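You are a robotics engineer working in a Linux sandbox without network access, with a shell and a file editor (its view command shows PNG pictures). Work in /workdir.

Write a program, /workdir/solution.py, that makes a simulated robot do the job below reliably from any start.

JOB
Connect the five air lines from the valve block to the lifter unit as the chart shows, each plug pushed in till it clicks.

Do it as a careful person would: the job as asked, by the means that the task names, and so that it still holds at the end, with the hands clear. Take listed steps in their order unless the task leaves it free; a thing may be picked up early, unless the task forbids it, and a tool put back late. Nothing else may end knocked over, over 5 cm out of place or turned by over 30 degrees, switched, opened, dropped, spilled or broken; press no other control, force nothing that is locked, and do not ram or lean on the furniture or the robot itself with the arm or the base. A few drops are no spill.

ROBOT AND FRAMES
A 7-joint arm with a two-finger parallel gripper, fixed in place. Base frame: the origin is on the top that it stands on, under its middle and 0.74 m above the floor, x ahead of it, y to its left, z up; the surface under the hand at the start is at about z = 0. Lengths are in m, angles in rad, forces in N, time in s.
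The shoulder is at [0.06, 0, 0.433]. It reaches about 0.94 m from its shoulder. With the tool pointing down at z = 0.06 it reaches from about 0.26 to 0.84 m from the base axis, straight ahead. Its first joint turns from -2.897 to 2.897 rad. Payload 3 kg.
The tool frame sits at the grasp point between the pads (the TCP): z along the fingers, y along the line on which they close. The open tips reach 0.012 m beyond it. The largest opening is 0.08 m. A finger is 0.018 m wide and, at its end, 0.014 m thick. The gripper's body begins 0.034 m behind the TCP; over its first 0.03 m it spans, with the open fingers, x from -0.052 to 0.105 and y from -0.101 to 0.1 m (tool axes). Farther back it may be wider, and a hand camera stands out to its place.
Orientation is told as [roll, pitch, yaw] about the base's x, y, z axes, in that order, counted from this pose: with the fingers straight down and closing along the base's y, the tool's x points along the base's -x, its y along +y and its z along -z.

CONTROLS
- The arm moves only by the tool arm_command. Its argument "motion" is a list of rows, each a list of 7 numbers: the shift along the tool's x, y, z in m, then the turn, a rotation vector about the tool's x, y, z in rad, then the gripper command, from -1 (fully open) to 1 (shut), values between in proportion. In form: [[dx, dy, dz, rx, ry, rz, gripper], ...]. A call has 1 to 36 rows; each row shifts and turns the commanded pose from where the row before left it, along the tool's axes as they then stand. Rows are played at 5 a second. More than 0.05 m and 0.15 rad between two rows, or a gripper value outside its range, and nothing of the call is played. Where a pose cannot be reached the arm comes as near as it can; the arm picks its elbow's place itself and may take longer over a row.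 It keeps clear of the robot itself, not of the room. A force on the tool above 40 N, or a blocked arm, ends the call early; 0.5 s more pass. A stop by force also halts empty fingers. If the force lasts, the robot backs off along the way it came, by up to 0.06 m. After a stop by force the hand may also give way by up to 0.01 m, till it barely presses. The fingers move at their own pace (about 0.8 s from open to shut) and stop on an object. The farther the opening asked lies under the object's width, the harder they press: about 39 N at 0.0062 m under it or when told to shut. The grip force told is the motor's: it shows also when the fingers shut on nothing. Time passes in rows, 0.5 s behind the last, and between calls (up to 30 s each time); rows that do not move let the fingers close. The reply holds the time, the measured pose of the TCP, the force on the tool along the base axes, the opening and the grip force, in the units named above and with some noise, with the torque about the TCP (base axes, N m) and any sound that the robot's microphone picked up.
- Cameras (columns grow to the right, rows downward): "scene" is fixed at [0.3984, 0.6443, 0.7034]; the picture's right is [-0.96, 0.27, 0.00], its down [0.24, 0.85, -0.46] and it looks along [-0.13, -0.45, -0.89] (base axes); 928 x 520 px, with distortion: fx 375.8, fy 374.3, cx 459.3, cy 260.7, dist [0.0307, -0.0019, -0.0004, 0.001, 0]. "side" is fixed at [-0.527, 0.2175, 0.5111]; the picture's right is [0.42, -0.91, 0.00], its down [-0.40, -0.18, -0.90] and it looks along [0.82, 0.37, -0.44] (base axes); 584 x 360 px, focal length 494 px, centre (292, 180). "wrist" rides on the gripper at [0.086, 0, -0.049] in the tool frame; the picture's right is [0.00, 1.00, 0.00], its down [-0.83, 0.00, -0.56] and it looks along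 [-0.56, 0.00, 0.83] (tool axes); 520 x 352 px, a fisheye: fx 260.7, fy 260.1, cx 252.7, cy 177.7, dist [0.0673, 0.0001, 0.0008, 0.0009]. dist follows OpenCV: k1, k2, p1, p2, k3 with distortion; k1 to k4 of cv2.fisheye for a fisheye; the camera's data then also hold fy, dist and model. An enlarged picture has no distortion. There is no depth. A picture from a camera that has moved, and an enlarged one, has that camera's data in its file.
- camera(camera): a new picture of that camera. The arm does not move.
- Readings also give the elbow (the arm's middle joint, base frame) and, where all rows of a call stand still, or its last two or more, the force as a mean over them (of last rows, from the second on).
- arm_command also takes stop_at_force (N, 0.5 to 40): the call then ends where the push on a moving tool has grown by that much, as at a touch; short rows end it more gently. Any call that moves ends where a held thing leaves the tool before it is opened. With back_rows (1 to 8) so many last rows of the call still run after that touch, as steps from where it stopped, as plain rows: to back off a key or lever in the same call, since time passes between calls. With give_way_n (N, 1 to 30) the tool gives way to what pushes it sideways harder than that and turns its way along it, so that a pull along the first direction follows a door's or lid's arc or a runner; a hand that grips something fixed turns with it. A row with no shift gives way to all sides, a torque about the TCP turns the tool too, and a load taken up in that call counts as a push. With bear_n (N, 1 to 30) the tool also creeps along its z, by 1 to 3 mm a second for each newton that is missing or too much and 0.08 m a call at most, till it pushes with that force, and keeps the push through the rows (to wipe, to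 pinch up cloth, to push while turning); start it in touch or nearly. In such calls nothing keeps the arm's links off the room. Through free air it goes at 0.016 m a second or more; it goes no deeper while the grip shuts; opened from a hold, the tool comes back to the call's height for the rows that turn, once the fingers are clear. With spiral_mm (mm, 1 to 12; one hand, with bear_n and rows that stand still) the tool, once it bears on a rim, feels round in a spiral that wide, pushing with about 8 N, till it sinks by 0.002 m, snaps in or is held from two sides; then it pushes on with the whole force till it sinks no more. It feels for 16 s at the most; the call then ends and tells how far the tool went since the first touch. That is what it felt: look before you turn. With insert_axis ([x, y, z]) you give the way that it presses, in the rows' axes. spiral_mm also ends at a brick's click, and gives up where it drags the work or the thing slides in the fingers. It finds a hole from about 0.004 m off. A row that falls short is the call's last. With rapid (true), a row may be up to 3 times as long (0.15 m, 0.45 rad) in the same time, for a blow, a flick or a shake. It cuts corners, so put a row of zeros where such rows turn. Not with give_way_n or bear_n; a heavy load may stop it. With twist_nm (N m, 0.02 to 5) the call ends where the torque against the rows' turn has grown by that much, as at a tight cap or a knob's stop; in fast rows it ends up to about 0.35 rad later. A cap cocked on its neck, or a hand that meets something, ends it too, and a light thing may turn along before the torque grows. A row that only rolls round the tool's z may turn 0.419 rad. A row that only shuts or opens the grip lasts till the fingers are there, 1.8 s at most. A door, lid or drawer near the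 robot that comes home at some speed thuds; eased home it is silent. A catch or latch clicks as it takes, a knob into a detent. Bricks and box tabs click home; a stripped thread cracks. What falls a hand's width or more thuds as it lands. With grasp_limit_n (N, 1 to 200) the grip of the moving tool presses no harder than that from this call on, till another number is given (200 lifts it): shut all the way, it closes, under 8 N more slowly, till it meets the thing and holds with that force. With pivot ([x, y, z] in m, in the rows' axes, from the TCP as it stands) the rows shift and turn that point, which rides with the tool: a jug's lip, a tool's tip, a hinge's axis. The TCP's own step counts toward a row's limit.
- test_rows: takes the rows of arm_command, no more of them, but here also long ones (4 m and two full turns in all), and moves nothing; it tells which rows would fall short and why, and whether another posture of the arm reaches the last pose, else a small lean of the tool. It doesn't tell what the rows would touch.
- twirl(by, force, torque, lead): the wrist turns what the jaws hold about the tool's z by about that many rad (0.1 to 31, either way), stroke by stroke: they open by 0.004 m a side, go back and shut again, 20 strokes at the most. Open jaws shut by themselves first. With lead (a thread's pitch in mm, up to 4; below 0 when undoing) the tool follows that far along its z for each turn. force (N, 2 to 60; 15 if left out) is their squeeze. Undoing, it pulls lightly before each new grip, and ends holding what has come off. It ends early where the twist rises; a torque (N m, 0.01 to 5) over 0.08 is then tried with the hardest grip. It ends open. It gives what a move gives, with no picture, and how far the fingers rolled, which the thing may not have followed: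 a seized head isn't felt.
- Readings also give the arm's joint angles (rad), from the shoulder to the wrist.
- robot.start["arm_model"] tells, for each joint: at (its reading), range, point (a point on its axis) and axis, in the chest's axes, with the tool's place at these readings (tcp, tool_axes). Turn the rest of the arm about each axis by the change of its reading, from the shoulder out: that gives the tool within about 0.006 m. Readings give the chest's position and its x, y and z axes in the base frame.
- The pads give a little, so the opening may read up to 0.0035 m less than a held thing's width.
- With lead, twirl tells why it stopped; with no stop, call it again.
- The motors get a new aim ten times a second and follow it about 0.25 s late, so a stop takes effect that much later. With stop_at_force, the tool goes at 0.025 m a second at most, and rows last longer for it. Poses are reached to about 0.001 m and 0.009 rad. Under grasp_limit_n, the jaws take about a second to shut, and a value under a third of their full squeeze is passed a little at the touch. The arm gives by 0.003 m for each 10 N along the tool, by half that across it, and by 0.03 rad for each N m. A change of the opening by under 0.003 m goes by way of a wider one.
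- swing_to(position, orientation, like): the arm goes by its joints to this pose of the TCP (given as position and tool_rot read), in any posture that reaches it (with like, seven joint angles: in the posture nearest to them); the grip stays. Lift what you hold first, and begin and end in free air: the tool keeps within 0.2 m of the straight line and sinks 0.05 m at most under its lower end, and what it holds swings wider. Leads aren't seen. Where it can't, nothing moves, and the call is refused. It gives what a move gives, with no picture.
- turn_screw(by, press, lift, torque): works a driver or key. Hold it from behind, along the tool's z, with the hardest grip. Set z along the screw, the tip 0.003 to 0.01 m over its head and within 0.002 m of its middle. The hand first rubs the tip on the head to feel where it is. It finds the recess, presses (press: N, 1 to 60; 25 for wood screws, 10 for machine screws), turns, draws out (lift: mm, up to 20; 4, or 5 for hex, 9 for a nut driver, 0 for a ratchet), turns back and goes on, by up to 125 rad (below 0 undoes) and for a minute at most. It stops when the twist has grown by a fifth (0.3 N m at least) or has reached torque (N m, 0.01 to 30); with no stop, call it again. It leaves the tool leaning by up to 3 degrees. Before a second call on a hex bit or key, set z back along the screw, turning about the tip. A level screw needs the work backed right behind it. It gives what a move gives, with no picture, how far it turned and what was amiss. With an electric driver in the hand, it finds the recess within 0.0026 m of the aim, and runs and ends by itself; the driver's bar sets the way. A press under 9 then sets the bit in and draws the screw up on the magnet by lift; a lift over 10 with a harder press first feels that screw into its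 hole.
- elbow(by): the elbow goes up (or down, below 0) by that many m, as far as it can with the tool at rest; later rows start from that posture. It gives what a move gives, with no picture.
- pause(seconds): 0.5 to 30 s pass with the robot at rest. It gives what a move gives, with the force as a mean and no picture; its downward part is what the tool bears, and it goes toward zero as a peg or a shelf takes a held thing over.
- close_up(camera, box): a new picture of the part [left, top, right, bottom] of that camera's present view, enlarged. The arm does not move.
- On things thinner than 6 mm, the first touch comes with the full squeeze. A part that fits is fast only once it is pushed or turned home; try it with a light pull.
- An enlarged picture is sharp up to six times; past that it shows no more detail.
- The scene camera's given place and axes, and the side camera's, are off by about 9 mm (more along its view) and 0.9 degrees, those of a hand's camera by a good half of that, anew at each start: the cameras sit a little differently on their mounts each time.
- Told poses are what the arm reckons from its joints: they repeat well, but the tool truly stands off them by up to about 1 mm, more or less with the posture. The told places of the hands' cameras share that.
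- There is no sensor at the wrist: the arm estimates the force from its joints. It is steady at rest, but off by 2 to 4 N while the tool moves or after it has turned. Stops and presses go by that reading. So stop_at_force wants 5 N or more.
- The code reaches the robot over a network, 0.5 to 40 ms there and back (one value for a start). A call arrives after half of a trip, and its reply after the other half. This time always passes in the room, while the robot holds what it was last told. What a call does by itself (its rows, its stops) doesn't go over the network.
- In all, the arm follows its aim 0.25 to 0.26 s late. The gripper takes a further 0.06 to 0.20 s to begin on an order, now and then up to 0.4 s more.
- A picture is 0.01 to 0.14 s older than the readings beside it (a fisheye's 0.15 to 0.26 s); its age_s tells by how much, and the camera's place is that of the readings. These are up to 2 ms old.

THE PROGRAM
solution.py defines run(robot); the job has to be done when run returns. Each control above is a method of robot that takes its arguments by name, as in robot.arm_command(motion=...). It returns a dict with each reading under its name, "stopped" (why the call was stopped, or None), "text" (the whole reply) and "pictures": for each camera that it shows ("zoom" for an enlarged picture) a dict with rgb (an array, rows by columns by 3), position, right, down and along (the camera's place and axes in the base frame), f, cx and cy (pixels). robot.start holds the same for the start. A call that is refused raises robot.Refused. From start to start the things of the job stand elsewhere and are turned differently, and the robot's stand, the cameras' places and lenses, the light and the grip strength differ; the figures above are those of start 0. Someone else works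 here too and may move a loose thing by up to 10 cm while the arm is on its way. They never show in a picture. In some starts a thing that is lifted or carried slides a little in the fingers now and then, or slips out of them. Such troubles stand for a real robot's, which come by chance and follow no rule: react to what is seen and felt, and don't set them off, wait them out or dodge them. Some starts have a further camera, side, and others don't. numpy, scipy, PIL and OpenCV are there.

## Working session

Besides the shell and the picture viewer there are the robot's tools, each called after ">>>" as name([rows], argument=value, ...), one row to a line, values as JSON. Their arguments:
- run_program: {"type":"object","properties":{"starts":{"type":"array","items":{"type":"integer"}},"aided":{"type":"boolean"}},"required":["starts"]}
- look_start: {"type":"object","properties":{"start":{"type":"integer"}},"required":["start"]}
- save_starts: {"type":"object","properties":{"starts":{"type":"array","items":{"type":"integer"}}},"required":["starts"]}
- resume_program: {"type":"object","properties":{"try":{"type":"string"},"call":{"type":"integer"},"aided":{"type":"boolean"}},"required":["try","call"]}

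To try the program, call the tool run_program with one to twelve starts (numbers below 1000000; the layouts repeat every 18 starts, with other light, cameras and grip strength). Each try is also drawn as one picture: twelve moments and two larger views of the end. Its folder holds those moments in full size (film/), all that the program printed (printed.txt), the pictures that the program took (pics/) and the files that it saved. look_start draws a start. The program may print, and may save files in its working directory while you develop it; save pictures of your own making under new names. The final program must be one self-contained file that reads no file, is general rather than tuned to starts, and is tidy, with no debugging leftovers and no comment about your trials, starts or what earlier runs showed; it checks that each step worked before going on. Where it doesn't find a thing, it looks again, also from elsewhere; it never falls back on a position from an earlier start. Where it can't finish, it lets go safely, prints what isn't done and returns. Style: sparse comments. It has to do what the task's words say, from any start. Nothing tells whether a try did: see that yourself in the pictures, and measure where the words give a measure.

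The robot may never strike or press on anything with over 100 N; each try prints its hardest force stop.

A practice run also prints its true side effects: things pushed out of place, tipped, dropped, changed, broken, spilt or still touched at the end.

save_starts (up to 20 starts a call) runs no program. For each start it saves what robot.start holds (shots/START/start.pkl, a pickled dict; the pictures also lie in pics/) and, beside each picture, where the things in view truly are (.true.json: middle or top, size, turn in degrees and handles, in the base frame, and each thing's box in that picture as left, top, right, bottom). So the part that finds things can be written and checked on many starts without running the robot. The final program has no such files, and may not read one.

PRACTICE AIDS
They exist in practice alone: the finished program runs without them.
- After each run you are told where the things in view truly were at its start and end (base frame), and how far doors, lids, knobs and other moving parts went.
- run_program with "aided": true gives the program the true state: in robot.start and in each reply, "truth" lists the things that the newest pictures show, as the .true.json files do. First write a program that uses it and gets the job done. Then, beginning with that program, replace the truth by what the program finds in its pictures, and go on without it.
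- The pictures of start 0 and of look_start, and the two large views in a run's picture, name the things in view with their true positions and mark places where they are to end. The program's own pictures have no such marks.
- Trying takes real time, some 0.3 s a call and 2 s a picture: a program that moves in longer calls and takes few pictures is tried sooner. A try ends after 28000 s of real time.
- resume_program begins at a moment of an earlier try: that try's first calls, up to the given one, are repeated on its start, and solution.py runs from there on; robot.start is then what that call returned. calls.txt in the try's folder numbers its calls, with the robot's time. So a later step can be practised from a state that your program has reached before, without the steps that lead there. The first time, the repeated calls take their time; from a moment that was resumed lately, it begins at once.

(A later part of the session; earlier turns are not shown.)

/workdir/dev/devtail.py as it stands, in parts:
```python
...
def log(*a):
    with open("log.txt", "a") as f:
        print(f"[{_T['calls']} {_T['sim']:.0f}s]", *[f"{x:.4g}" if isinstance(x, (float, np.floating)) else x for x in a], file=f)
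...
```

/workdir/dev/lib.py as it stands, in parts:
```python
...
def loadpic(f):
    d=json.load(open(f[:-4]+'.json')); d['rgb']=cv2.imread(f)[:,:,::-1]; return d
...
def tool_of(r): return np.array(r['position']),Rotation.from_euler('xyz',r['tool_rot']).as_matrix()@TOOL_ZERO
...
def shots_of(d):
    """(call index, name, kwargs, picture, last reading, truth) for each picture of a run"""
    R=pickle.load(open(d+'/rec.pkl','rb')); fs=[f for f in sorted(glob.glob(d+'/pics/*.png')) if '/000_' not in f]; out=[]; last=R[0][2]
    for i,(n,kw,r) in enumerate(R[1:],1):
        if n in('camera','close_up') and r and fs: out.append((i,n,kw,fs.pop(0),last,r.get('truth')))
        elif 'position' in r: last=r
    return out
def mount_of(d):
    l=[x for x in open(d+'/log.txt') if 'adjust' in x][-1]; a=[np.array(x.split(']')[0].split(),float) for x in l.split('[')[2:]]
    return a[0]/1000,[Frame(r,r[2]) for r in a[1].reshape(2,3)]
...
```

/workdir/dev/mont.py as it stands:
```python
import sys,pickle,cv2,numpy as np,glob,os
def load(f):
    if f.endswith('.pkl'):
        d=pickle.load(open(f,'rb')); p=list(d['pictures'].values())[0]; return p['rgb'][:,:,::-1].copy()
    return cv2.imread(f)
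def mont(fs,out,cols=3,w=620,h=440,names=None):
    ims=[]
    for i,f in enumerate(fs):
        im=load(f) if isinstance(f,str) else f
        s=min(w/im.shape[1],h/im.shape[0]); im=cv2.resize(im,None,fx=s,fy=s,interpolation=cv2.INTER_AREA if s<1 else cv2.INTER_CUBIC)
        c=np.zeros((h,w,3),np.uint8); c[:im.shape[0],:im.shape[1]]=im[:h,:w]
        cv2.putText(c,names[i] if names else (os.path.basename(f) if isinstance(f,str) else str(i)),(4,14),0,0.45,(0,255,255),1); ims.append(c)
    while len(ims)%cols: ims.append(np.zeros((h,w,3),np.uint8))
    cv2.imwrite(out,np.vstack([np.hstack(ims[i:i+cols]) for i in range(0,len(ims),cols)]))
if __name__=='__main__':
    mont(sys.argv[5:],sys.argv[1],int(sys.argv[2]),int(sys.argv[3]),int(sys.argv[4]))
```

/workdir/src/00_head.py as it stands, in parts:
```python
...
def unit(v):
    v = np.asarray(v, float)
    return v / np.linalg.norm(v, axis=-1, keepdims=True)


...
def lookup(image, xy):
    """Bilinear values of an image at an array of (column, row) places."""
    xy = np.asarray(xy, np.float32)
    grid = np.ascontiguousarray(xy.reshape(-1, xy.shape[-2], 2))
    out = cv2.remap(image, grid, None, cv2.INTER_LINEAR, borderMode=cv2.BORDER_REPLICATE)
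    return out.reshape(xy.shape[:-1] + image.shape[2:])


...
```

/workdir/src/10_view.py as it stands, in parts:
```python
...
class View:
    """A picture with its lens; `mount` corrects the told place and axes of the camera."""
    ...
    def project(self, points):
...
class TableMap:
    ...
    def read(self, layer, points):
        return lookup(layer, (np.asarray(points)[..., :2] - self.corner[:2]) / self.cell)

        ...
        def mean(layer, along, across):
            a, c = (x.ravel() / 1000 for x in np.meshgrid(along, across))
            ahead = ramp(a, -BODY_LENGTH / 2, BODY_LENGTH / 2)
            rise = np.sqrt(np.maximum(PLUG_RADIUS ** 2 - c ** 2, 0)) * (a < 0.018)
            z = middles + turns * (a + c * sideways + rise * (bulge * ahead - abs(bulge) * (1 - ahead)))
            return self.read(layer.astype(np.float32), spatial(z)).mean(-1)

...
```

```bash
cd /workdir && cat src/50_arm.py src/60_survey.py; head -40 runs/022_start1810/log.txt | cut -c1-250
```

```text
# ---------------------------------------------------------------- the arm

class Arm:
    def __init__(self, robot):
        self.robot, self.reading = robot, robot.start
        self.opening = robot.start["width"]
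        self.mount = np.zeros(6)
        self.heard = ""
        self.pose = self.measured()

    def tool(self):
        turn = Rotation.from_euler("xyz", self.reading["tool_rot"]).as_matrix()
        return np.array(self.reading["position"], float), turn @ TOOL_ZERO

    def measured(self):
        at, axes = self.tool()
        heading, roll, tilt = Rotation.from_matrix(axes @ np.diag([1.0, -1.0, -1.0])).as_euler("ZXY")
        wound = bearing(at - SHOULDER) + np.pi - self.reading["joint angles"][6]
        return Pose(at, wound + wrap(heading - wound), tilt, roll)

    def force(self):
        return np.array(self.reading.get("mean force", self.reading["ft_force"]), float)

    def holds_plug(self):
        return self.opening == 0 and self.reading["width"] > 0.008

    def rows(self, poses, step, turn):
        rows, here = [], self.pose
        for goal in poses:
            a, b = np.r_[here.at, here[1:]], np.r_[goal.at, goal[1:]]
            count = max(1, int(np.ceil(max(np.linalg.norm((b - a)[:3]) / step, np.linalg.norm((b - a)[3:]) / turn))))
            for x in np.linspace(a, b, count + 1)[1:]:
                there = Pose(x[:3], *x[3:])
                rotation = Rotation.from_matrix(here.axes.T @ there.axes).as_rotvec()
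                grip = np.clip(1 - self.opening / 0.04, -1, 1)
                rows.append(np.r_[(there.at - here.at) @ here.axes, rotation, grip].tolist())
                here = there
        return rows

    def note(self, reply):
        self.reading = reply
        self.heard += " " + str(reply.get("heard", ""))

    def go(self, *poses, step=0.045, turn=0.13, rest=0, opening=None, **options):
        """Move through the poses; False if the robot stopped or fell short on the way."""
        if opening is not None:
            self.opening = opening
        rows = self.rows(poses + poses[-1:] * rest, step, turn)
        for first in range(0, len(rows), 36):
            self.note(self.robot.arm_command(motion=rows[first:first + 36], **options))
            if self.reading["stopped"] or "out of reach" in self.reading["text"] or "bear_n" in options:
                self.pose = self.measured()
                return False
        self.pose = poses[-1]
        return True

    def travel(self, pose, height=HIGH, **options):
        """Take the empty hand to a pose, over everything on the table."""
        pose = within_reach(pose)
        over = [p.lifted(height) for p in (self.pose, pose) if p.at[2] < height - 0.005]
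        return self.go(*over, pose, rest=2, **options)

    def reaches(self, *poses):
        return "would fall short" not in self.robot.test_rows(motion=self.rows(poses, 1.0, 0.8))["text"]

    def unfold(self, pose):
        """Swing to a pose high above the table, in a posture with the elbow up."""
        turn = Rotation.from_matrix(pose.axes @ TOOL_ZERO).as_euler("xyz")
        like = [bearing(pose.at - SHOULDER), 0.3, 0.0, 2.0, 0.0, 0.7, min(np.pi - wrist_turn(pose), 2.0)]
        with suppress(self.robot.Refused):
            self.note(self.robot.swing_to(position=pose.at.tolist(), orientation=turn.tolist(), like=like))
            self.pose = self.measured()

    def soar(self, pose, **options):
        """Take the empty hand to a pose high above the table, and leave the arm at ease there."""
        for _ in range(12):
            if self.travel(pose, **options) or self.pose.at[2] > 0.22:
                break
            self.go(self.pose.shifted(0.044 * UP))
        else:
            raise Stuck("the arm does not get clear of the table")
        log("soar", np.round(self.reading["joint angles"], 2))
        self.unfold(pose)
        log("    ", np.round(self.reading["joint angles"], 2))

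    def view(self, box=None):
        if box is None:
            picture = self.robot.camera(camera="wrist")["pictures"]["wrist"]
        else:
            picture = self.robot.close_up(camera="wrist", box=[int(round(x)) for x in box])["pictures"]["zoom"]
        return View(picture, self.mount, self.tool())

    def enlarged(self, pixels, margin):
        """An enlarged square picture that takes in these pixels of the hand camera."""
        size = np.array(self.robot.start["pictures"]["wrist"]["rgb"].shape[1::-1])
        pixels = np.clip(pixels, 0, size)
        half = min(np.ptp(pixels, axis=0).max() / 2 + margin, 140)
        middle = np.clip((pixels.min(0) + pixels.max(0)) / 2, half, size - half)
        return self.view(np.r_[middle - half, middle + half])

    def view_of(self, points, margin=10):
        first, (at, axes) = self.robot.start, self.tool()
        turn = Rotation.from_euler("xyz", first["tool_rot"]).as_matrix() @ TOOL_ZERO
        as_at_first = (np.asarray(points) - at) @ axes @ turn.T + first["position"]
        return self.enlarged(View(first["pictures"]["wrist"], self.mount).project(as_at_first), margin)


# ---------------------------------------------------------------- the survey

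HALVES = ([15, 0, 260, 245], [245, 0, 490, 245])


def aimed_at(target, heading, tilt, distance):
    """The pose at which the hand camera looks straight at the target."""
    pose = Pose(target, heading, np.radians(tilt))
    return unwound(pose.shifted(-pose.axes @ (CAMERA + distance * CAMERA_AXIS)))


def lookout(frame, u, v, z, turn, tilt):
    return unwound(Pose(frame.point(u, v, z), frame.heading + np.radians(turn), np.radians(tilt)))


def coloured_plugs(table, least):
    return [plug for colour in COLOURS if colour != "black" for plug in table.plugs(colour, least)]


def find_lines(arm):
    """A frame in the midst of the loose plugs, which point against its v."""
    hints = []
    for name, picture in arm.robot.start["pictures"].items():
        view = View(picture, tool=arm.tool() if name == "wrist" else None)
        hints += [plug.at for plug in coloured_plugs(TableMap([view], SHOULDER, 0.9, 0.003), 0.48)]
    crowd = max(([p for p in hints if gap(p, q) < 0.35] for q in hints), key=len, default=[])
    places = [np.median(crowd, axis=0)] if len(crowd) >= 3 else []
    first = bearing(arm.pose.at - SHOULDER)
    places += [SHOULDER + 0.5 * level(a) for a in sorted(np.arange(-2, 2.1, 0.8), key=lambda a: abs(a - first))]
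    for place in places:
        way = bearing(place - SHOULDER)
        above = at_height(SHOULDER + np.clip(gap(place, SHOULDER), 0.4, 0.62) * level(way), 0.37)
        pose = unwound(Pose(above, way + np.radians(80), np.radians(-15)))
        if abs(arm.reading["joint angles"][2]) > 0.9:
            arm.go(arm.pose.lifted(0.4))
            arm.unfold(pose.lifted(0.4))
        arm.travel(pose, 0.36, opening=0.03)
        plugs = coloured_plugs(TableMap([arm.view(box) for box in HALVES], above, 0.6, 0.002), 0.62)
        ahead = sum(level(plug.heading) for plug in plugs)
        if np.linalg.norm(ahead) > 2.5:
            return Frame(np.mean([plug.at for plug in plugs], axis=0), bearing(-ahead))
    raise Failed("the air lines are not in sight")


def find_blocks(arm, lines):
    """The two blocks, left one first, and their ports' names. This also fixes the hand camera's mount."""
    for u, v, turn in ((0.05, 0.04, 5), (0.05, 0.1, -15), (0.0, 0.1, 25), (0.0, 0.0, 90), (0.0, 0.0, 180)):
        arm.travel(lookout(lines, u, v, 0.21, turn, 18))
        views = [arm.view(box) for box in ([15, 25, 270, 280], [235, 25, 490, 280])]
        with suppress(Failed):
            blocks, mount = rough_blocks(views)
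            for b, swing, tilt, distance in ((1, 15, 0, 0.17), (1, 50, 15, 0.21), (0, 50, 0, 0.2), (0, 0, 12, 0.18)):
                block, heading = blocks[b], blocks[b].heading + np.radians(swing)
                arm.travel(aimed_at(block.point(0, 0.01, PORT_HEIGHT), heading, tilt, distance))
                views.append(arm.view_of([block.port(0), block.port(4)], 25))
                blocks, mount = adjust(views, blocks, mount, 0.018)
            blocks, mount = adjust(views, blocks, mount, 0.012)
            blocks, arm.mount = adjust(views, blocks, mount, 0.004)
            names = [read_labels(views, block) for block in blocks]
            if sorted(names[0] + names[1]) == list(NUMBERS + LETTERS):
                return blocks, names
    raise Failed("the valve block and the lifter unit are not in sight")


def find_chart(arm, frame):
    for u, v, turn, tilt in ((-0.04, 0.03, 10, 22), (-0.04, -0.04, 5, 18), (-0.12, 0.0, 5, 22), (0.06, 0.0, 20, 22)):
        arm.travel(lookout(frame, u, v, 0.34, turn, tilt))
        with suppress(Failed):
            ends = np.concatenate(list(chart_bars(arm.view()).values()))
            return read_chart(arm.enlarged(ends, 0.22 * np.ptp(ends, axis=0).max()))
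    raise Failed("the chart cannot be read")


[6 7s] adjust 10 rms mm 0.04963 mount [-0.003  4.793 -3.307 -7.773  3.331  4.436] [0.382 0.521 2.361 0.192 0.329 2.362]
[8 9s] adjust 15 rms mm 0.06541 mount [ 0.095  2.22  -9.916 -1.017 -0.25   9.331] [0.375 0.523 2.356 0.184 0.332 2.355]
[10 12s] adjust 20 rms mm 0.07794 mount [ -4.125   0.245 -11.167  -3.89   -1.05    9.735] [0.372 0.52  2.355 0.18  0.329 2.354]
[12 14s] adjust 25 rms mm 0.08101 mount [ -3.702   0.013 -10.947  -5.287  -2.055  10.913] [0.372 0.52  2.352 0.18  0.329 2.352]
[14 17s] adjust 30 rms mm 0.1953 mount [ -3.097   0.685 -10.817  -3.175  -1.429  10.526] [0.373 0.521 2.353 0.181 0.33  2.353]
[14 17s] adjust 30 rms mm 0.1945 mount [ -3.091   0.68  -10.815  -3.203  -1.451  10.551] [0.373 0.521 2.353 0.181 0.33  2.353]
[14 17s] adjust 30 rms mm 0.1945 mount [ -3.091   0.679 -10.815  -3.212  -1.452  10.559] [0.373 0.521 2.353 0.181 0.33  2.353]
[14 17s] signs 12345 0.8762 0.4527
[14 17s] signs ABCDE 0.9316 0.277
[17 20s] signs 12345 0.6994 0.2655
[17 20s] signs BADEC 0.7315 0.1053
[18 22s] soar [ 2.08  0.13 -0.72  2.21  0.32  0.78  1.83]
[19 24s]      [ 1.41  0.1  -0.04  2.21  0.21  0.76  1.9 ]
[21 24s] edge 0.332 0.1465 0.006682
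[21 24s]   plug red [-0.029  0.174] 17.92 0.9013 80
[21 24s]   plug red [-0.086  0.193] 18.31 0.8994 80
[21 24s]   plug blue [0.222 0.095] 3.527 0.8735 80
[21 24s]   plug blue [0.276 0.085] 1.92 0.8668 80
[21 24s]   plug yellow [-0.185  0.106] 5.286 0.8506 80
[21 24s]   plug yellow [-0.244  0.111] 5.415 0.8496 80
[21 24s]   plug black [0.148 0.11 ] -19.6 0.8667 80
[21 24s]   plug black [0.081 0.115] 28.89 0.8332 80
[21 24s]   plug green [-0.125  0.101] 18.44 0.806 80
[21 24s]   plug green [-0.069  0.081] 17.73 0.7792 80
[21 24s] ===== order black yellow red green blue
[21 24s] connect black E
[24 27s] grasp 0.9573  cost 0 [84.  0.] 0.029 0
[27 32s] took 0.0134 0.1063 0.73 -0.293
[27 32s] landing [0.06 0.24 0.  ] 0.7015
[29 39s] top [ 2.    0.02 -0.45  1.94 -0.22  1.13  1.36]
[42 46s] grip [ 2.  -3.9 -0.3] -0.4711 0.5436  port [0.6 0.  0.4] roll 0.1222
[44 52s]    > the tool went since the first touch: [0.0061, -0.0058, 0.0004] | heard: snap | stopped in row 3: it sank and bears again, or is held from two sides
[44 52s] pushed [75.4 22.2 49.1] [1.5 5.9 0.3]
[45 53s] given 0
[49 59s] soar [ 2.34  0.19 -0.99  2.2   0.42  0.81  1.76]
[50 61s]      [ 1.4   0.1  -0.04  2.22  0.2   0.76  1.91]
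[52 61s]   plug red [-0.03   0.175] 18.03 0.8985 80
[52 61s]   plug red [-0.086  0.194] 18.56 0.8965 80
[52 61s]   plug blue [0.221 0.096] 3.393 0.8783 80
[52 61s]   plug blue [0.274 0.085] 2.118 0.8256 80
```

```bash
cd /workdir && cat > dev/gy.py <<'E'
import glob,re,sys,numpy as np
for d in sorted(sum((glob.glob(f'runs/{r}_*') for r in sys.argv[1:]),[])):
    try: t=open(d+'/log.txt').read()
    except: continue
    g=[np.array(x.split(),float) for x in re.findall(r'\] grip \[([^\]]*)\]',t)]
    a=re.findall(r'adjust 30 rms mm (\S+) mount \[([^\]]*)\]',t)
    a2=re.findall(r'adjust 25 rms mm (\S+) mount',t)
    if g and a: print(d[5:],len(g),np.median(g,0).round(1),a2[-1:] ,a[-1][0],np.array(a[-1][1].split(),float).round(1), t.count('sits badly'), t.count('limit at'))
E
python dev/gy.py 017 018 022; ls dev dev/v | head -100
```

```text
017_start19 11 [-1.6  1.8 -1.1] [] 0.1101 [-0.3  1.4  2.  -5.5 -4.6 -3. ] 1 0
017_start20 11 [ 1.5 -2.2 -1.5] [] 0.1086 [-1.3 -6.8  1.1  3.7 -5.1  4.7] 1 0
017_start21 10 [ 1.  -1.2 -0.8] [] 0.1078 [  5.6  -1.1 -12.6  -0.3   0.1   4.6] 0 0
017_start22 10 [ 0.6  1.4 -0.6] [] 0.1269 [ 0.1  2.4 -2.2 12.9  8.4 10.1] 0 1
017_start24 11 [ 0.8 -0.1 -1.5] [] 0.0826 [ 2.  -1.5 -5.8  5.1 -9.8 -1.5] 1 0
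017_start28 10 [ 1.7 -1.8 -1.2] [] 0.1285 [-0.6 -3.7 -0.2  3.9  7.1 10. ] 0 0
017_start32 10 [ 1.  -0.3 -1. ] [] 0.09645 [ -1.6  -1.5 -14.3   4.6  -6.3  -0.1] 0 0
018_start18 10 [ 0.5 -1.5 -1.2] [] 0.08701 [  2.7   3.4 -14.1   5.3  -4.6  -9.1] 0 0
018_start23 12 [ 1.6 -0.9 -1.3] [] 0.1074 [ 0.2  0.5  4.8  6.4  2.7 -6.4] 1 0
018_start25 12 [-1.8  2.4 -0.8] [] 0.1171 [ 2.8 -2.9  6.2 -2.   0.3 -1. ] 0 0
018_start26 11 [-1.6  0.1 -1.2] [] 0.1879 [-4.7  6.   2.3  3.4  5.6 -2. ] 1 0
018_start27 11 [ 2.3 -2.6 -1. ] [] 0.1961 [ 3.4  4.9 -5.6 -5.8 -4.  -5.3] 0 0
018_start29 11 [-0.8  1.8 -0.6] [] 0.08145 [ 0.3  6.6  1.8  8.7  2.  -0.2] 0 0
018_start30 10 [ 0.6 -1.2 -0.6] [] 0.1388 [-1.5 -3.8 -0.5 -0.7 -1.   0.8] 0 0
018_start34 10 [-0.1  1.4 -0.8] [] 0.1682 [-0.2 -3.5 -7.   2.5  3.9  3.7] 0 0
018_start39 10 [ 1.2 -2.7 -1. ] [] 0.2195 [ 3.7 -0.4  4.5  7.4 -6.3  2.1] 0 0
018_start40 11 [ 0.7 -1.2 -0.6] [] 0.1875 [ 0.1  0.3 -6.8 -1.9  0.4 12.1] 1 0
022_start1801 10 [-0.4 -0.2 -0.6] ['0.07923'] 0.1202 [-4.  -0.3 -5.6  5.1 -8.4  8.2] 0 0
022_start1802 15 [ 0.7 -0.6 -0.2] ['0.06417'] 0.0735 [ 1.4 -0.5 14.3 -6.1 -7.1  0.2] 1 0
022_start1804 11 [0.5 0.5 0.1] ['0.1096'] 0.1351 [-3.2 -2.2  0.8  5.3 -3.3 -8.5] 1 0
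022_start1805 10 [-0.8  1.4 -0.8] ['0.05478'] 0.09348 [  0.5  -1.5 -16.6  -3.4  -6.2  -5.1] 0 0
022_start1807 10 [ 1.4 -1.7 -0.4] ['0.05967'] 0.07341 [ 0.4  1.9  1.4  0.4 -8.3  0.6] 0 0
022_start1808 11 [-1.1  0.7 -1.2] ['0.09542'] 0.1005 [-0.8  2.9 11.5  8.   2.2 -4.5] 1 0
022_start1810 26 [ 3.4 -3.5 -0.8] ['0.08101'] 0.1945 [ -3.1   0.7 -10.8  -3.2  -1.5  10.6] 16 3
022_start1811 10 [ 0.   0.2 -0.6] ['0.08054'] 0.1508 [-0.3  5.5 -0.6 -0.3 -8.4  6.5] 0 0
022_start1812 10 [ 0.5  1.2 -0.6] ['0.05748'] 0.08024 [ -0.7   1.  -15.3   5.4  -2.3  -1.7] 0 1
022_start1813 10 [ 0.9 -2.1 -0.7] ['0.04083'] 0.1125 [-1.2 -3.4 -8.1 -0.4  3.2  6.1] 0 1
022_start1816 10 [ 0.3 -1.1 -1. ] ['0.06773'] 0.1117 [ 1.1  1.6 -0.1 13.4 -4.3 -3.6] 0 0
dev:
ba0.py
base0.py
blocks.pkl
build.py
cam0.py
ch.py
devtail.py
e1.py
e2.py
ed.py
fin.py
final.py
fz.py
gy.py
ikm.py
k2.py
k3.py
k4.py
kin.py
ld.py
lib.py
mont.py
ms.py
ms2.py
o.py
p.py
pt.py
q.py
r.py
res.py
s.py
sh.py
st.py
t1.py
t10.py
t11.py
t12.py
t2.py
t3.py
t4.py
t5.py
t6.py
t7.py
t8.py
t9.py
x1.py
x2.py
x3.py
x4.py
x5.py
x6.py
x7.py
xf.py
xr.pyls: cannot access 'dev/v': No such file or directory
```

```bash
cd /workdir && cat dev/ms.py; cat dev/lib.py; cat dev/devtail.py; cat dev/p.py; ls runs/022_start1810 runs/022_start1810/pics | head -30; ls shots | tr '\n' ' '
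```

```text
from lib import *
import lib
D=sorted(glob.glob('/workdir/runs/01[789]*')); Ms=np.array([mount_of(d)[0] for d in D]); sd=Ms.std(0); print(sd*1000, abs(Ms).max(0)*1000)
rng=np.random.default_rng(1); n=bad=0
for d in D:
    S=shots_of(d); M,B=mount_of(d)
    k=[i for i,x in enumerate(S) if x[2].get('box')==[15,25,270,280]]
    if len(k)>1: print('repeat',d)
    S6=S[k[-1]:k[-1]+6]
    for rep in range(3):
        E=rng.normal(0,1.7*np.array([.004,.004,.007,.008,.008,.008])); V=[]
        for x in S6:
            v=View(loadpic(x[3]),M); ax=v.axes@Rotation.from_rotvec(-E[3:]).as_matrix()
            V.append(View(dict(v.picture,position=v.at-ax@E[:3],right=ax[:,0],down=ax[:,1],along=ax[:,2]),tool=tool_of(x[4])))
        n+=1
        try:
            b,m=rough_blocks(V[:2])
            for j in range(3,7): b,m=adjust(V[:j],b,m,0.018)
            b,m=adjust(V,b,m,0.012); b,m=adjust(V,b,m,0.004)
            if rep==0 and [''.join(read_labels(V,q)) for q in b]!=[NUMBERS,LETTERS]: print('LABELS',d)
            e=max(gap(p.origin,q.origin) for p,q in zip(b,B))*1000
            if e>0.8: bad+=1; print(d[14:],'err',round(e,1),(E*1000).round(),((m-E)*1000).round())
        except Failed as w: bad+=1; print(d[14:],w,j,(E*1000).round())
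print(n,bad)
import glob,json,pickle,os,sys,time
for _f in sorted(glob.glob('/workdir/src/[0-9]*.py')): exec(compile(open(_f).read(),_f,'exec'))
from mont import mont
def loadpic(f):
    d=json.load(open(f[:-4]+'.json')); d['rgb']=cv2.imread(f)[:,:,::-1]; return d
def truth_plugs(s):
    seen={}
    for f in glob.glob(f'/workdir/shots/{s%18}/pics/*.true.json'):
        for t in json.load(open(f))['things']:
            if 'plug' in t['name']: seen[(t['name'],tuple(t['centre']))]=t
    out=[]
    for t in seen.values():
        h=np.radians(t['yaw']+90)
        if s%18==10 and 'black' in t['name']: h+=np.pi
        out.append(Plug(t['name'].split()[0],np.array(t['centre'])-0.009*level(h),wrap(h),1))
    return out
def tool_of(r): return np.array(r['position']),Rotation.from_euler('xyz',r['tool_rot']).as_matrix()@TOOL_ZERO
def draw_map(m,plugs,up=1):
    im=(m.rgb*(0.4+0.6*m.seen[...,None])).astype(np.uint8)[:,:,::-1].copy()
    im=cv2.resize(im,None,fx=up,fy=up)
    px=lambda p: tuple(int(x) for x in (((p-m.corner)[:2]/m.cell+0.5)*up))
    for p in plugs:
        d=level(p.heading); n=level(p.heading+np.pi/2)
        cv2.polylines(im,[np.array([px(p.at+a*d+b*n) for a,b in [(-.012,-.009),(.012,-.009),(.03,0),(.012,.009),(-.012,.009)]])],True,(255,255,0),1)
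    im=im[::-1].copy()
    for p in plugs:
        x,y=px(p.at); cv2.putText(im,f'{p.colour[:3]}{p.score:.2f}',(x+8,im.shape[0]-y),0,0.35,(255,255,255),1)
    return im
def log(*a): pass
np.set_printoptions(precision=3,suppress=True,linewidth=200)
def survey(d):
    S=pickle.load(open(d+'/survey.pkl','rb')); B=[Frame(*b) for b in S['blocks']]
    f=Frame((B[0].origin+B[1].origin)/2,bearing(B[0].out+B[1].out))
    return B,f,[View(p,S['mount'],t) for p,t in S['over']],[View(p,S['mount'],t) for p,t in S['chart']]
class Top:
    """picture in the frame's axes: blocks at the top"""
    def __init__(s,m,f,cell=0.002,U=0.42,V0=-0.03,V1=0.45):
        s.f,s.cell,s.U,s.V0=f,cell,U,V0
        P=lattice(f.point(0,0),f.right,np.arange(-U,U,cell),f.out,np.arange(V0,V1,cell))
        s.im=(m.read(m.rgb,P)*(0.5+0.5*m.read(m.seen.astype(np.float32),P)[...,None])).astype(np.uint8)[:,:,::-1].copy()
    def px(s,p):
        q=s.f.local(p); return np.round(np.stack([(q[...,0]+s.U),(q[...,1]-s.V0)],-1)/s.cell).astype(np.int32)
    def line(s,pts,col=(255,255,255),closed=False): cv2.polylines(s.im,[s.px(np.array(pts))],closed,col,1)
    def plug(s,p):
        d=level(p.heading); n=level(p.heading+np.pi/2)
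        s.line([p.at+a*d+b*n for a,b in [(-.012,-.01),(.012,-.01),(.03,0),(.012,.01),(-.012,.01)]],(255,255,0),True)
        cv2.putText(s.im,f'{p.score*100:.0f}',tuple(s.px(p.at)+(6,0)),0,0.33,(255,255,255),1)
def shots_of(d):
    """(call index, name, kwargs, picture, last reading, truth) for each picture of a run"""
    R=pickle.load(open(d+'/rec.pkl','rb')); fs=[f for f in sorted(glob.glob(d+'/pics/*.png')) if '/000_' not in f]; out=[]; last=R[0][2]
    for i,(n,kw,r) in enumerate(R[1:],1):
        if n in('camera','close_up') and r and fs: out.append((i,n,kw,fs.pop(0),last,r.get('truth')))
        elif 'position' in r: last=r
    return out
def mount_of(d):
    l=[x for x in open(d+'/log.txt') if 'adjust' in x][-1]; a=[np.array(x.split(']')[0].split(),float) for x in l.split('[')[2:]]
    return a[0]/1000,[Frame(r,r[2]) for r in a[1].reshape(2,3)]
def held(pattern):
    out=[]
    for d in sorted(glob.glob(pattern)):
        M,B=mount_of(d)
        for i,n,kw,f,last,T in shots_of(d):
            if n=='close_up' and 0.01<last['width']<0.018 and T:
                at,ax=tool_of(last); P=[t for t in T if 'plug' in t['name'] and np.linalg.norm(t['centre']-at)<0.03]
                if P: t=min(P,key=lambda t:np.linalg.norm(t['centre']-at)); out.append((f,View(loadpic(f),M,(at,ax)),t['name'].split()[0],t))
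    return out


import pickle, time, traceback
np.set_printoptions(precision=3, suppress=True, linewidth=200)
_LOG = []
_T = {"sim": 0.0, "calls": 0, "t0": time.time(), "rec": []}
def log(*a):
    with open("log.txt", "a") as f:
        print(f"[{_T['calls']} {_T['sim']:.0f}s]", *[f"{x:.4g}" if isinstance(x, (float, np.floating)) else x for x in a], file=f)
def truth_near(name, at):
    T = [t for r in _T["rec"][-1:] for t in r[2].get("truth") or [] if t["name"] == name]
    return min(T, key=lambda t: np.linalg.norm(np.array(t["centre"]) - at)) if T else None
def plug_error(p):
    t = truth_near(p.colour + " plug", p.at)
    return "" if not t else f"err {(Frame(p.at, p.heading).local(np.array(t['centre']) - 0.009 * level(p.heading)) * 1000).round(1)} {np.degrees(wrap(2 * (np.radians(t['yaw'] + 90) - p.heading)) / 2):.1f} {t['tilt']}"
def grip_error(g, colour, arm):
    at, ax = arm.tool(); t = truth_near(colour + " plug", at)
    return "" if not t else f"err {(USUAL_GRIP.axes @ (g.rear + 0.021 * g.axes[0] - (t['centre'] - at) @ ax) * 1000).round(1)} {np.degrees(np.arccos(-(ax @ g.axes[0])[2])) - t['tilt']:.1f}"
class Spy:
    def __init__(self, robot):
        self.robot = robot; self.start = robot.start; self.Refused = robot.Refused
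        self.keep("start", {}, robot.start)
    def keep(self, name, kw, r):
        d = {k: v for k, v in r.items() if k != "pictures"}
        d["pictures"] = {c: {k: v for k, v in p.items() if k != "rgb"} for c, p in r.get("pictures", {}).items()}
        _T["rec"].append((name, kw, d))
    def __getattr__(self, name):
        def call(**kw):
            _T["calls"] += 1
            try:
                r = getattr(self.robot, name)(**kw)
            except self.Refused as e:
                log("REFUSED", name, e); _T["rec"].append((name, kw, {})); raise
            _T["sim"] = r.get("time", _T["sim"])
            self.keep(name, kw, r)
            if name not in ("camera", "close_up", "test_rows"):
                extra = [l for l in r["text"].split("\n") if l.split(":")[0] not in ("time", "position", "tool_rot", "ft_force", "mean force", "moment", "width", "grip_force", "joint angles", "elbow", "chest position", "chest axes") and not l.startswith(("joints allow", "stops so far", "hardest press"))]
                if extra: log("   >", " | ".join(x.split("; the commanded")[0][:150] for x in extra))
            return r
        return call
def spied(inner):
    def wrapped(robot):
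        try:
            inner(Spy(robot))
        except Exception:
            log(traceback.format_exc()); raise
        finally:
            pickle.dump(_T["rec"], open("rec.pkl", "wb"))
            log("real s", time.time() - _T["t0"])
    return wrapped
if "run" in globals(): run = spied(run)
"""p.py cols w h run:call,call ... -> v/m.png (nearest picture at or before the call)"""
from lib import *
cols,w,h=map(int,sys.argv[1:4]); F=[];N=[]
for a in sys.argv[4:]:
    d,cs=a.split(':'); r,s=d.split('_'); S=shots_of(f'/workdir/runs/{int(r):03d}_start{s}')
    for c in cs.split(','):
        x=[s for s in S if s[0]<=int(c)][-1]; F.append(x[3]); N.append(f'{d}:{x[0]}')
mont(F,'/workdir/v/m.png',cols,w,h,N)
runs/022_start1810:
calls.txt
film
film.png
log.txt
pics
printed.txt
rec.pkl
solution.py

runs/022_start1810/pics:
000_scene.json
000_scene.png
000_side.json
000_side.png
000_wrist.json
000_wrist.png
002_zoom.json
002_zoom.png
003_zoom.json
003_zoom.png
006_zoom.json
006_zoom.png
007_zoom.json
007_zoom.png
009_zoom.json
009_zoom.png
011_zoom.json
011_zoom.png
014_zoom.json
0 1 10 11 12 13 14 15 16 17 18 19 2 3 4 5 6 7 8 9 
```

```bash
cd /workdir/dev && python - <<'E'
from lib import *
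F=[f'/workdir/runs/022_start{s}/pics/000_wrist.png' for s in (1810,1801)]
S=shots_of('/workdir/runs/022_start1810')
F+=[s[3] for s in S if s[0] in (42,61)]
mont(F,'/workdir/v/m.png',2,780,528,['a','b','c','d'])
E
```

```text
(no output)
```

View /workdir/v/m.png

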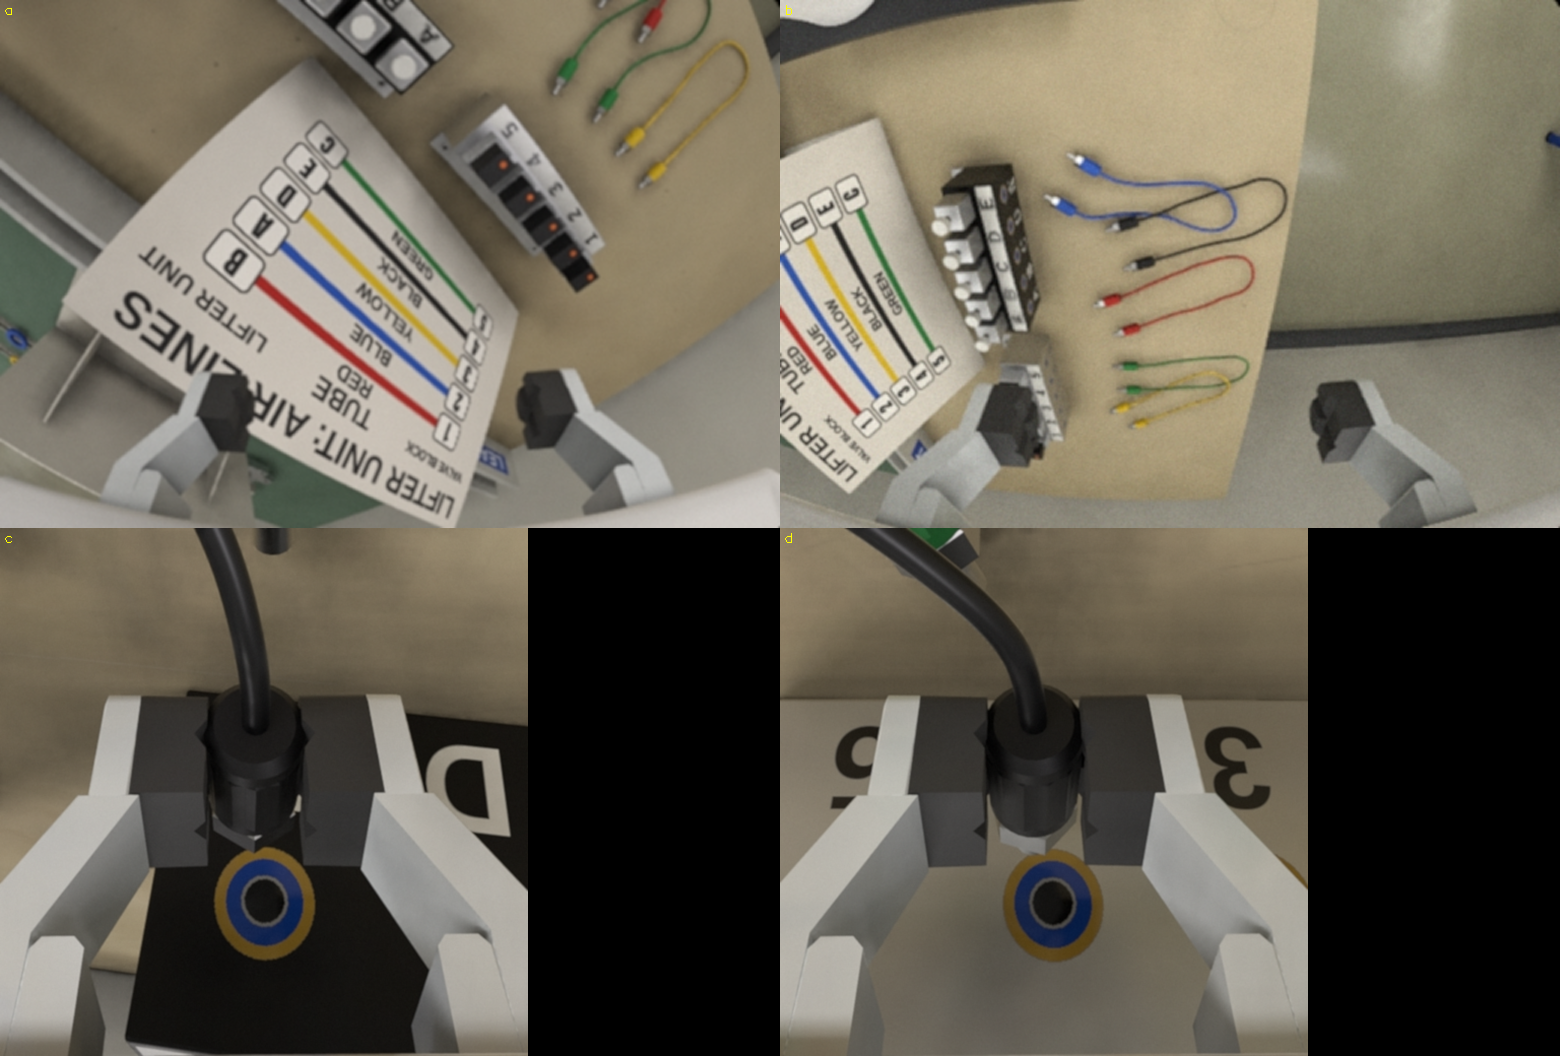

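>>> save_starts(starts=[1810,27,39,25])

```text
shots/1810: start.pkl, pics/000_scene.true.json, pics/000_wrist.true.json, pics/000_side.true.json
shots/27: start.pkl, pics/000_scene.true.json, pics/000_wrist.true.json, pics/000_side.true.json
shots/39: start.pkl, pics/000_scene.true.json, pics/000_wrist.true.json, pics/000_side.true.json
shots/25: start.pkl, pics/000_scene.true.json, pics/000_wrist.true.json, pics/000_side.true.json
```

```bash
cd /workdir/dev && cat > f1.py <<'E'
from lib import *
from scipy.optimize import minimize
def outline(G,w):
    hx,zt,zb,yt,yb,yi=G/1000
    segs=[]
    for s in (-1,1):
        P=np.array([[hx,yi+.002,zt],[hx,yt,zt],[hx,yb,zb],[-hx,yb,zb],[-hx,yi+.002,zb]])+[0,w/2,0]
        segs.append((P*[1,s,1])[::s])
    return np.array(segs)
def score(v,img,G,w,shift,d):
    at,ax=v.tool; P=v.project(at+(outline(G,w)+shift)@ax.T); a,b=P[:,:-1],P[:,1:]
    n=unit(b-a)[...,::-1]*[1,-1]; pts=np.linspace(a,b,14)[1:-1]
    st=lookup(img,pts+d*n)-lookup(img,pts-d*n)
    return np.mean(st/(abs(st)+2))
if __name__=='__main__':
  ims=[];R=[]
  for d in sorted(glob.glob('/workdir/runs/01[78]*')+glob.glob('/workdir/runs/022*')):
    M,B=mount_of(d); S=[s for s in shots_of(d) if s[2].get('box')==[180,192,340,352]]
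    s=S[1]; v=View(loadpic(s[3]),M,tool_of(s[4])); w=s[4]['width']; g=np.sqrt(v.rgb.mean(-1))
    x=np.array([9,12,-9,12,11,0,0.,0])
    for sg in (10,5,2.5,1.3):
        img=cv2.GaussianBlur(g,(0,0),sg)
        f=minimize(lambda x:-score(v,img,np.r_[x[:5],0],w,np.array([9-x[0],x[6],0])/1000,sg*1.2),x,method='Powell'); x=f.x
    print(d[14:],w,x[[0,1,2,3,4,6]].round(1),round(-f.fun,2)); R.append(x)
    at,ax=v.tool; im=v.rgb.astype(np.uint8)[:,:,::-1].copy()
    cv2.polylines(im,np.round(v.project(at+(outline(np.r_[x[:5],0],w)+np.array([9-x[0],x[6],0])/1000)@ax.T)).astype(np.int32),False,(0,255,255),1); ims.append(im)
  print(np.median(R,0)); cv2.imwrite('/workdir/v/m.png',np.hstack(ims[:2]))
E
python f1.py
```

```text
017_start19 0.0136 [13.   9.4 -1.7  9.4  9.6  1.8] 0.53
017_start20 0.0136 [14.   9.7 -1.5  9.1  9.6 -2.1] 0.48
017_start21 0.0137 [13.  10.6 -0.5  9.7  9.7 -1.6] 0.45
017_start22 0.0135 [12.5  8.6 -2.3  8.9  9.   1.5] 0.49
017_start24 0.0132 [ 0.5 18.4 -5.5  9.   9.1  0.1] 0.38
017_start28 0.0139 [12.8  9.3 -2.6  9.4  9.4 -1.7] 0.54
017_start32 0.0135 [12.5  8.4 -2.4  9.3  9.1 -0. ] 0.55
017_start33 0.0139 [12.5  9.7 -2.   9.2  9.3  1.4] 0.47
018_start18 0.0135 [13.3  9.9 -0.2  9.6  9.7 -1.5] 0.47
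018_start23 0.0133 [11.1 11.7 -4.1  9.3  8.7 -1. ] 0.39
018_start25 0.0136 [11.9  9.8 -3.   9.4  9.2  2.4] 0.5
018_start26 0.0138 [13.  10.8 -0.6  9.8  9.9  0.3] 0.48
018_start27 0.0133 [12.2  9.5 -1.6  9.5  9.2 -2.7] 0.47
018_start29 0.0133 [13.1  9.6 -1.1  9.4  9.7  1.9] 0.46
018_start30 0.0138 [12.4  9.1 -2.6  9.   9.1 -1.4] 0.47
018_start31 0.0132 [ 0.   8.8 -6.3  9.1  9.1  0. ] 0.52
018_start34 0.0139 [ 6.5 14.7 -8.  10.5  7.4  1.6] 0.32
018_start35 0.0137 [14.   9.8 -1.   9.3  9.7 -0.6] 0.47
018_start39 0.0137 [12.  10.  -2.   9.1  9.1 -2.7] 0.45
018_start40 0.0136 [12.7  9.9 -1.6  9.7  9.6 -1.2] 0.53
022_start1801 0.0141 [13.  10.6 -0.7  9.6  9.7 -0.2] 0.48
022_start1802 0.014 [12.2  9.5 -3.   9.2  9.3 -0.6] 0.46
022_start1804 0.0138 [10.3  8.4 -4.9  9.3  8.4  0.6] 0.46
022_start1805 0.0135 [12.9 10.4 -0.6  9.7  9.6  1.4] 0.53
022_start1807 0.0137 [13.2  9.7 -1.5  9.6  9.8 -2.1] 0.52
022_start1808 0.0134 [13.2 10.3 -1.6  9.7 10.   0.7] 0.52
022_start1810 0.0136 [12.8  9.7 -1.1  9.4  9.4 -3.6] 0.5
022_start1811 0.0133 [ 0.4 10.3 -4.4  9.7  9.8  0.3] 0.52
022_start1812 0.0137 [13.2 10.4 -0.2  9.7  9.7  1.1] 0.5
022_start1813 0.0135 [13.9  9.5 -0.8  9.1  9.5 -2.1] 0.47
022_start1816 0.0135 [13.7 10.8 -0.1  9.7 10.  -1.1] 0.48
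022_start1817 0.0136 [13.6 10.6 -1.   9.8 10.  -1. ] 0.5
[12.805  9.787 -1.604  9.422  9.545  0.    -0.418  0.   ]
```

View /workdir/v/m.png

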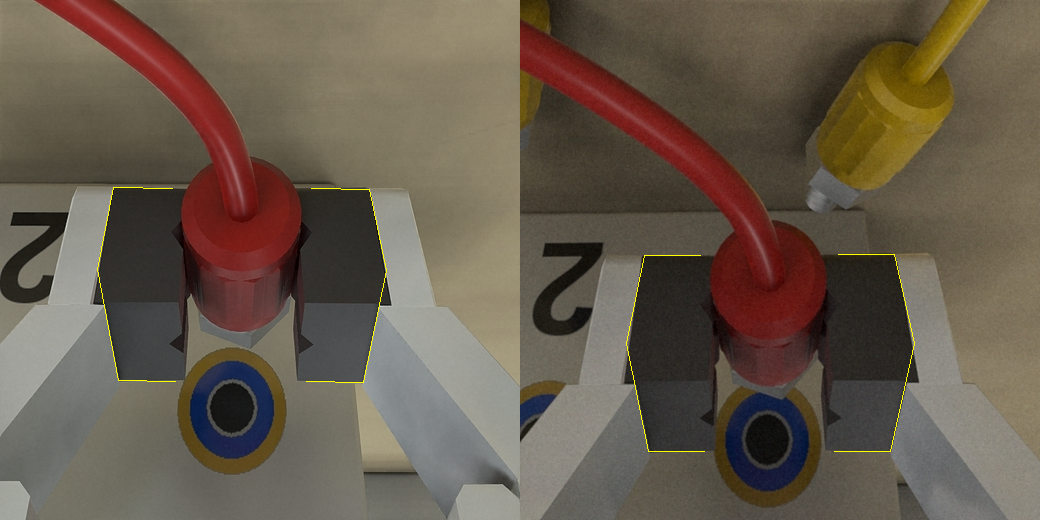

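```bash
cd /workdir/dev && cat > f1.py <<'E'
from lib import *
import re
from scipy.optimize import minimize
def outline(G,w):
    hx,zt,zb,yt,yb,ys=G/1000
    segs=[]
    for s in (-1,1):
        P=np.array([[.009,.002,zt],[.009,yt,zt],[.009,yb,zb],[.009,ys,zb],[-hx,ys,zb],[-hx,.002,zb]])+[0,w/2,0]
        segs.append((P*[1,s,1])[::s])
    return np.array(segs)
def score(v,img,G,w,shift,d):
    at,ax=v.tool; P=v.project(at+(outline(G,w)+shift)@ax.T); a,b=P[:,:-1],P[:,1:]
    n=unit(b-a+1e-9)[...,::-1]*[1,-1]; pts=np.linspace(a,b,14)[1:-1]; L=np.linalg.norm(b-a,axis=-1)
    st=lookup(img,pts+d*n)-lookup(img,pts-d*n)
    return np.mean(st/(abs(st)+2)*L)/L.mean()
if __name__=='__main__':
  ims=[];R=[];D=[]
  for d in sorted(glob.glob('/workdir/runs/01[78]*')+glob.glob('/workdir/runs/022*')):
    M,B=mount_of(d); S=[s for s in shots_of(d) if s[2].get('box')==[180,192,340,352]]
    s=S[1]; v=View(loadpic(s[3]),M,tool_of(s[4])); w=s[4]['width']; g=np.sqrt(v.rgb.mean(-1))
    x=np.array([9,11.5,-5.5,9.7,10,8.5,0]); I={sg:cv2.GaussianBlur(g,(0,0),sg) for sg in (10,5,2.5,1.3)}
    sh=np.zeros(3)
    for sg in (10,5): sh=minimize(lambda y:-score(v,I[sg],x[:6],w,y/1000,sg*1.2),sh,method='Nelder-Mead',options=dict(initial_simplex=sh+np.r_[np.zeros((1,3)),np.eye(3)])).x
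    x[6]=sh[1]; x[1:3]+=sh[2]+sh[0]*0.7
    for sg in (5,2.5,1.3):
        f=minimize(lambda x:-score(v,I[sg],x[:6],w,np.array([0,x[6],0])/1000,sg*1.2),x,method='Nelder-Mead',options=dict(initial_simplex=x+.4*np.r_[np.zeros((1,7)),np.eye(7)])); x=f.x
    R.append(x); gr=np.median([np.array(x.split(),float) for x in re.findall(r'\] grip \[([^\]]*)\]',open(d+'/log.txt').read())],0)
    D.append((d,v,I,w,sh,gr))
  G=np.median(R,0)[:6]; print(G,np.std(R,0))
  for d,v,I,w,sh,gr in D:
    for sg in (10,5,2.5,1.3): f=minimize(lambda y:-score(v,I[sg],G,w,y/1000,sg*1.2),sh,method='Nelder-Mead',options=dict(initial_simplex=sh+np.r_[np.zeros((1,3)),np.eye(3)])); sh=f.x
    print(d[14:],w,sh.round(1),round(-f.fun,2),gr, 'across',round(sh@[.56,0,.83],1))
    at,ax=v.tool; im=v.rgb.astype(np.uint8)[:,:,::-1].copy()
    cv2.polylines(im,np.round(v.project(at+(outline(G,w)+sh/1000)@ax.T)).astype(np.int32),False,(0,255,255),1); ims.append(im)
  cv2.imwrite('/workdir/v/m.png',np.hstack(ims[:2]))
E
python f1.py
```

```text
[ 8.09   9.702 -5.668  9.401  9.412  8.083] [0.447 0.701 0.552 0.276 0.278 0.252 1.525]
017_start19 0.0136 [ 0.3  1.8 -0.4] 0.59 [-1.6  1.8 -1.1] across -0.2
017_start20 0.0136 [-0.4 -2.1  0.1] 0.56 [ 1.5 -2.2 -1.5] across -0.1
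017_start21 0.0137 [ 1.3 -1.4 -0.1] 0.57 [ 1.05 -1.15 -0.75] across 0.6
017_start22 0.0135 [-2.   1.5  0.5] 0.55 [ 0.6   1.45 -0.65] across -0.7
017_start24 0.0132 [-1.8  0.1  0.4] 0.55 [ 0.8 -0.1 -1.5] across -0.7
017_start28 0.0139 [ 0.  -1.8 -0.5] 0.6 [ 1.7  -1.75 -1.2 ] across -0.4
017_start32 0.0135 [-1.2 -0.1 -0.3] 0.61 [ 1.   -0.3  -1.05] across -0.9
017_start33 0.0139 [-0.7  1.5  0.5] 0.56 [-0.6   1.55 -0.7 ] across 0.1
018_start18 0.0135 [ 0.8 -1.3 -0.4] 0.54 [ 0.45 -1.5  -1.25] across 0.1
018_start23 0.0133 [-1.7 -1.   0.1] 0.59 [ 1.65 -0.9  -1.3 ] across -0.9
018_start25 0.0136 [-0.3  2.5  0.2] 0.59 [-1.75  2.4  -0.85] across -0.0
018_start26 0.0138 [ 1.7  0.1 -0.4] 0.6 [-1.6  0.1 -1.2] across 0.7
018_start27 0.0133 [-0.5 -2.6  0.3] 0.58 [ 2.3 -2.6 -1. ] across 0.0
018_start29 0.0133 [ 0.4  1.9 -0.3] 0.52 [-0.8  1.8 -0.6] across -0.1
018_start30 0.0138 [-1.7 -1.4  0.5] 0.54 [ 0.65 -1.25 -0.65] across -0.6
018_start31 0.0132 [-1.1 -0.  -0.3] 0.49 [ 0.5 -0.3 -0.4] across -0.9
018_start34 0.0139 [-1.   1.6 -0. ] 0.59 [-0.05  1.35 -0.8 ] across -0.6
018_start35 0.0137 [ 0.4 -0.8 -0.4] 0.56 [ 0.1  -1.   -0.55] across -0.1
018_start39 0.0137 [-1.3 -2.7  1.2] 0.58 [ 1.25 -2.7  -1.05] across 0.3
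018_start40 0.0136 [ 1.  -1.2 -0.6] 0.6 [ 0.7 -1.2 -0.6] across 0.1
022_start1801 0.0141 [ 1.2 -0.4 -0. ] 0.57 [-0.45 -0.15 -0.6 ] across 0.7
022_start1802 0.014 [-0.6 -0.5  0.2] 0.55 [ 0.7 -0.6 -0.2] across -0.2
022_start1804 0.0138 [-2.1  0.7  0.2] 0.58 [0.5 0.5 0.1] across -1.0
022_start1805 0.0135 [ 1.1  1.5 -0. ] 0.59 [-0.85  1.4  -0.75] across 0.6
022_start1807 0.0137 [ 1.  -2.1 -0.7] 0.59 [ 1.35 -1.7  -0.35] across -0.0
022_start1808 0.0134 [ 1.6  0.6 -0.6] 0.6 [-1.1  0.7 -1.2] across 0.4
022_start1810 0.0136 [-0.1 -3.7  0.1] 0.56 [ 3.35 -3.5  -0.85] across 0.1
022_start1811 0.0133 [ 1.5  0.3 -0.5] 0.48 [ 0.   0.2 -0.6] across 0.5
022_start1812 0.0137 [ 1.3  1.1 -0.3] 0.57 [ 0.5   1.25 -0.6 ] across 0.5
022_start1813 0.0135 [-0.5 -2.1  0.1] 0.54 [ 0.9 -2.1 -0.7] across -0.2
022_start1816 0.0135 [ 1.7 -1.  -0.2] 0.56 [ 0.3  -1.1  -0.95] across 0.8
022_start1817 0.0136 [ 2.4 -0.8 -0.8] 0.58 [ 0.4 -1.  -1.9] across 0.6
```

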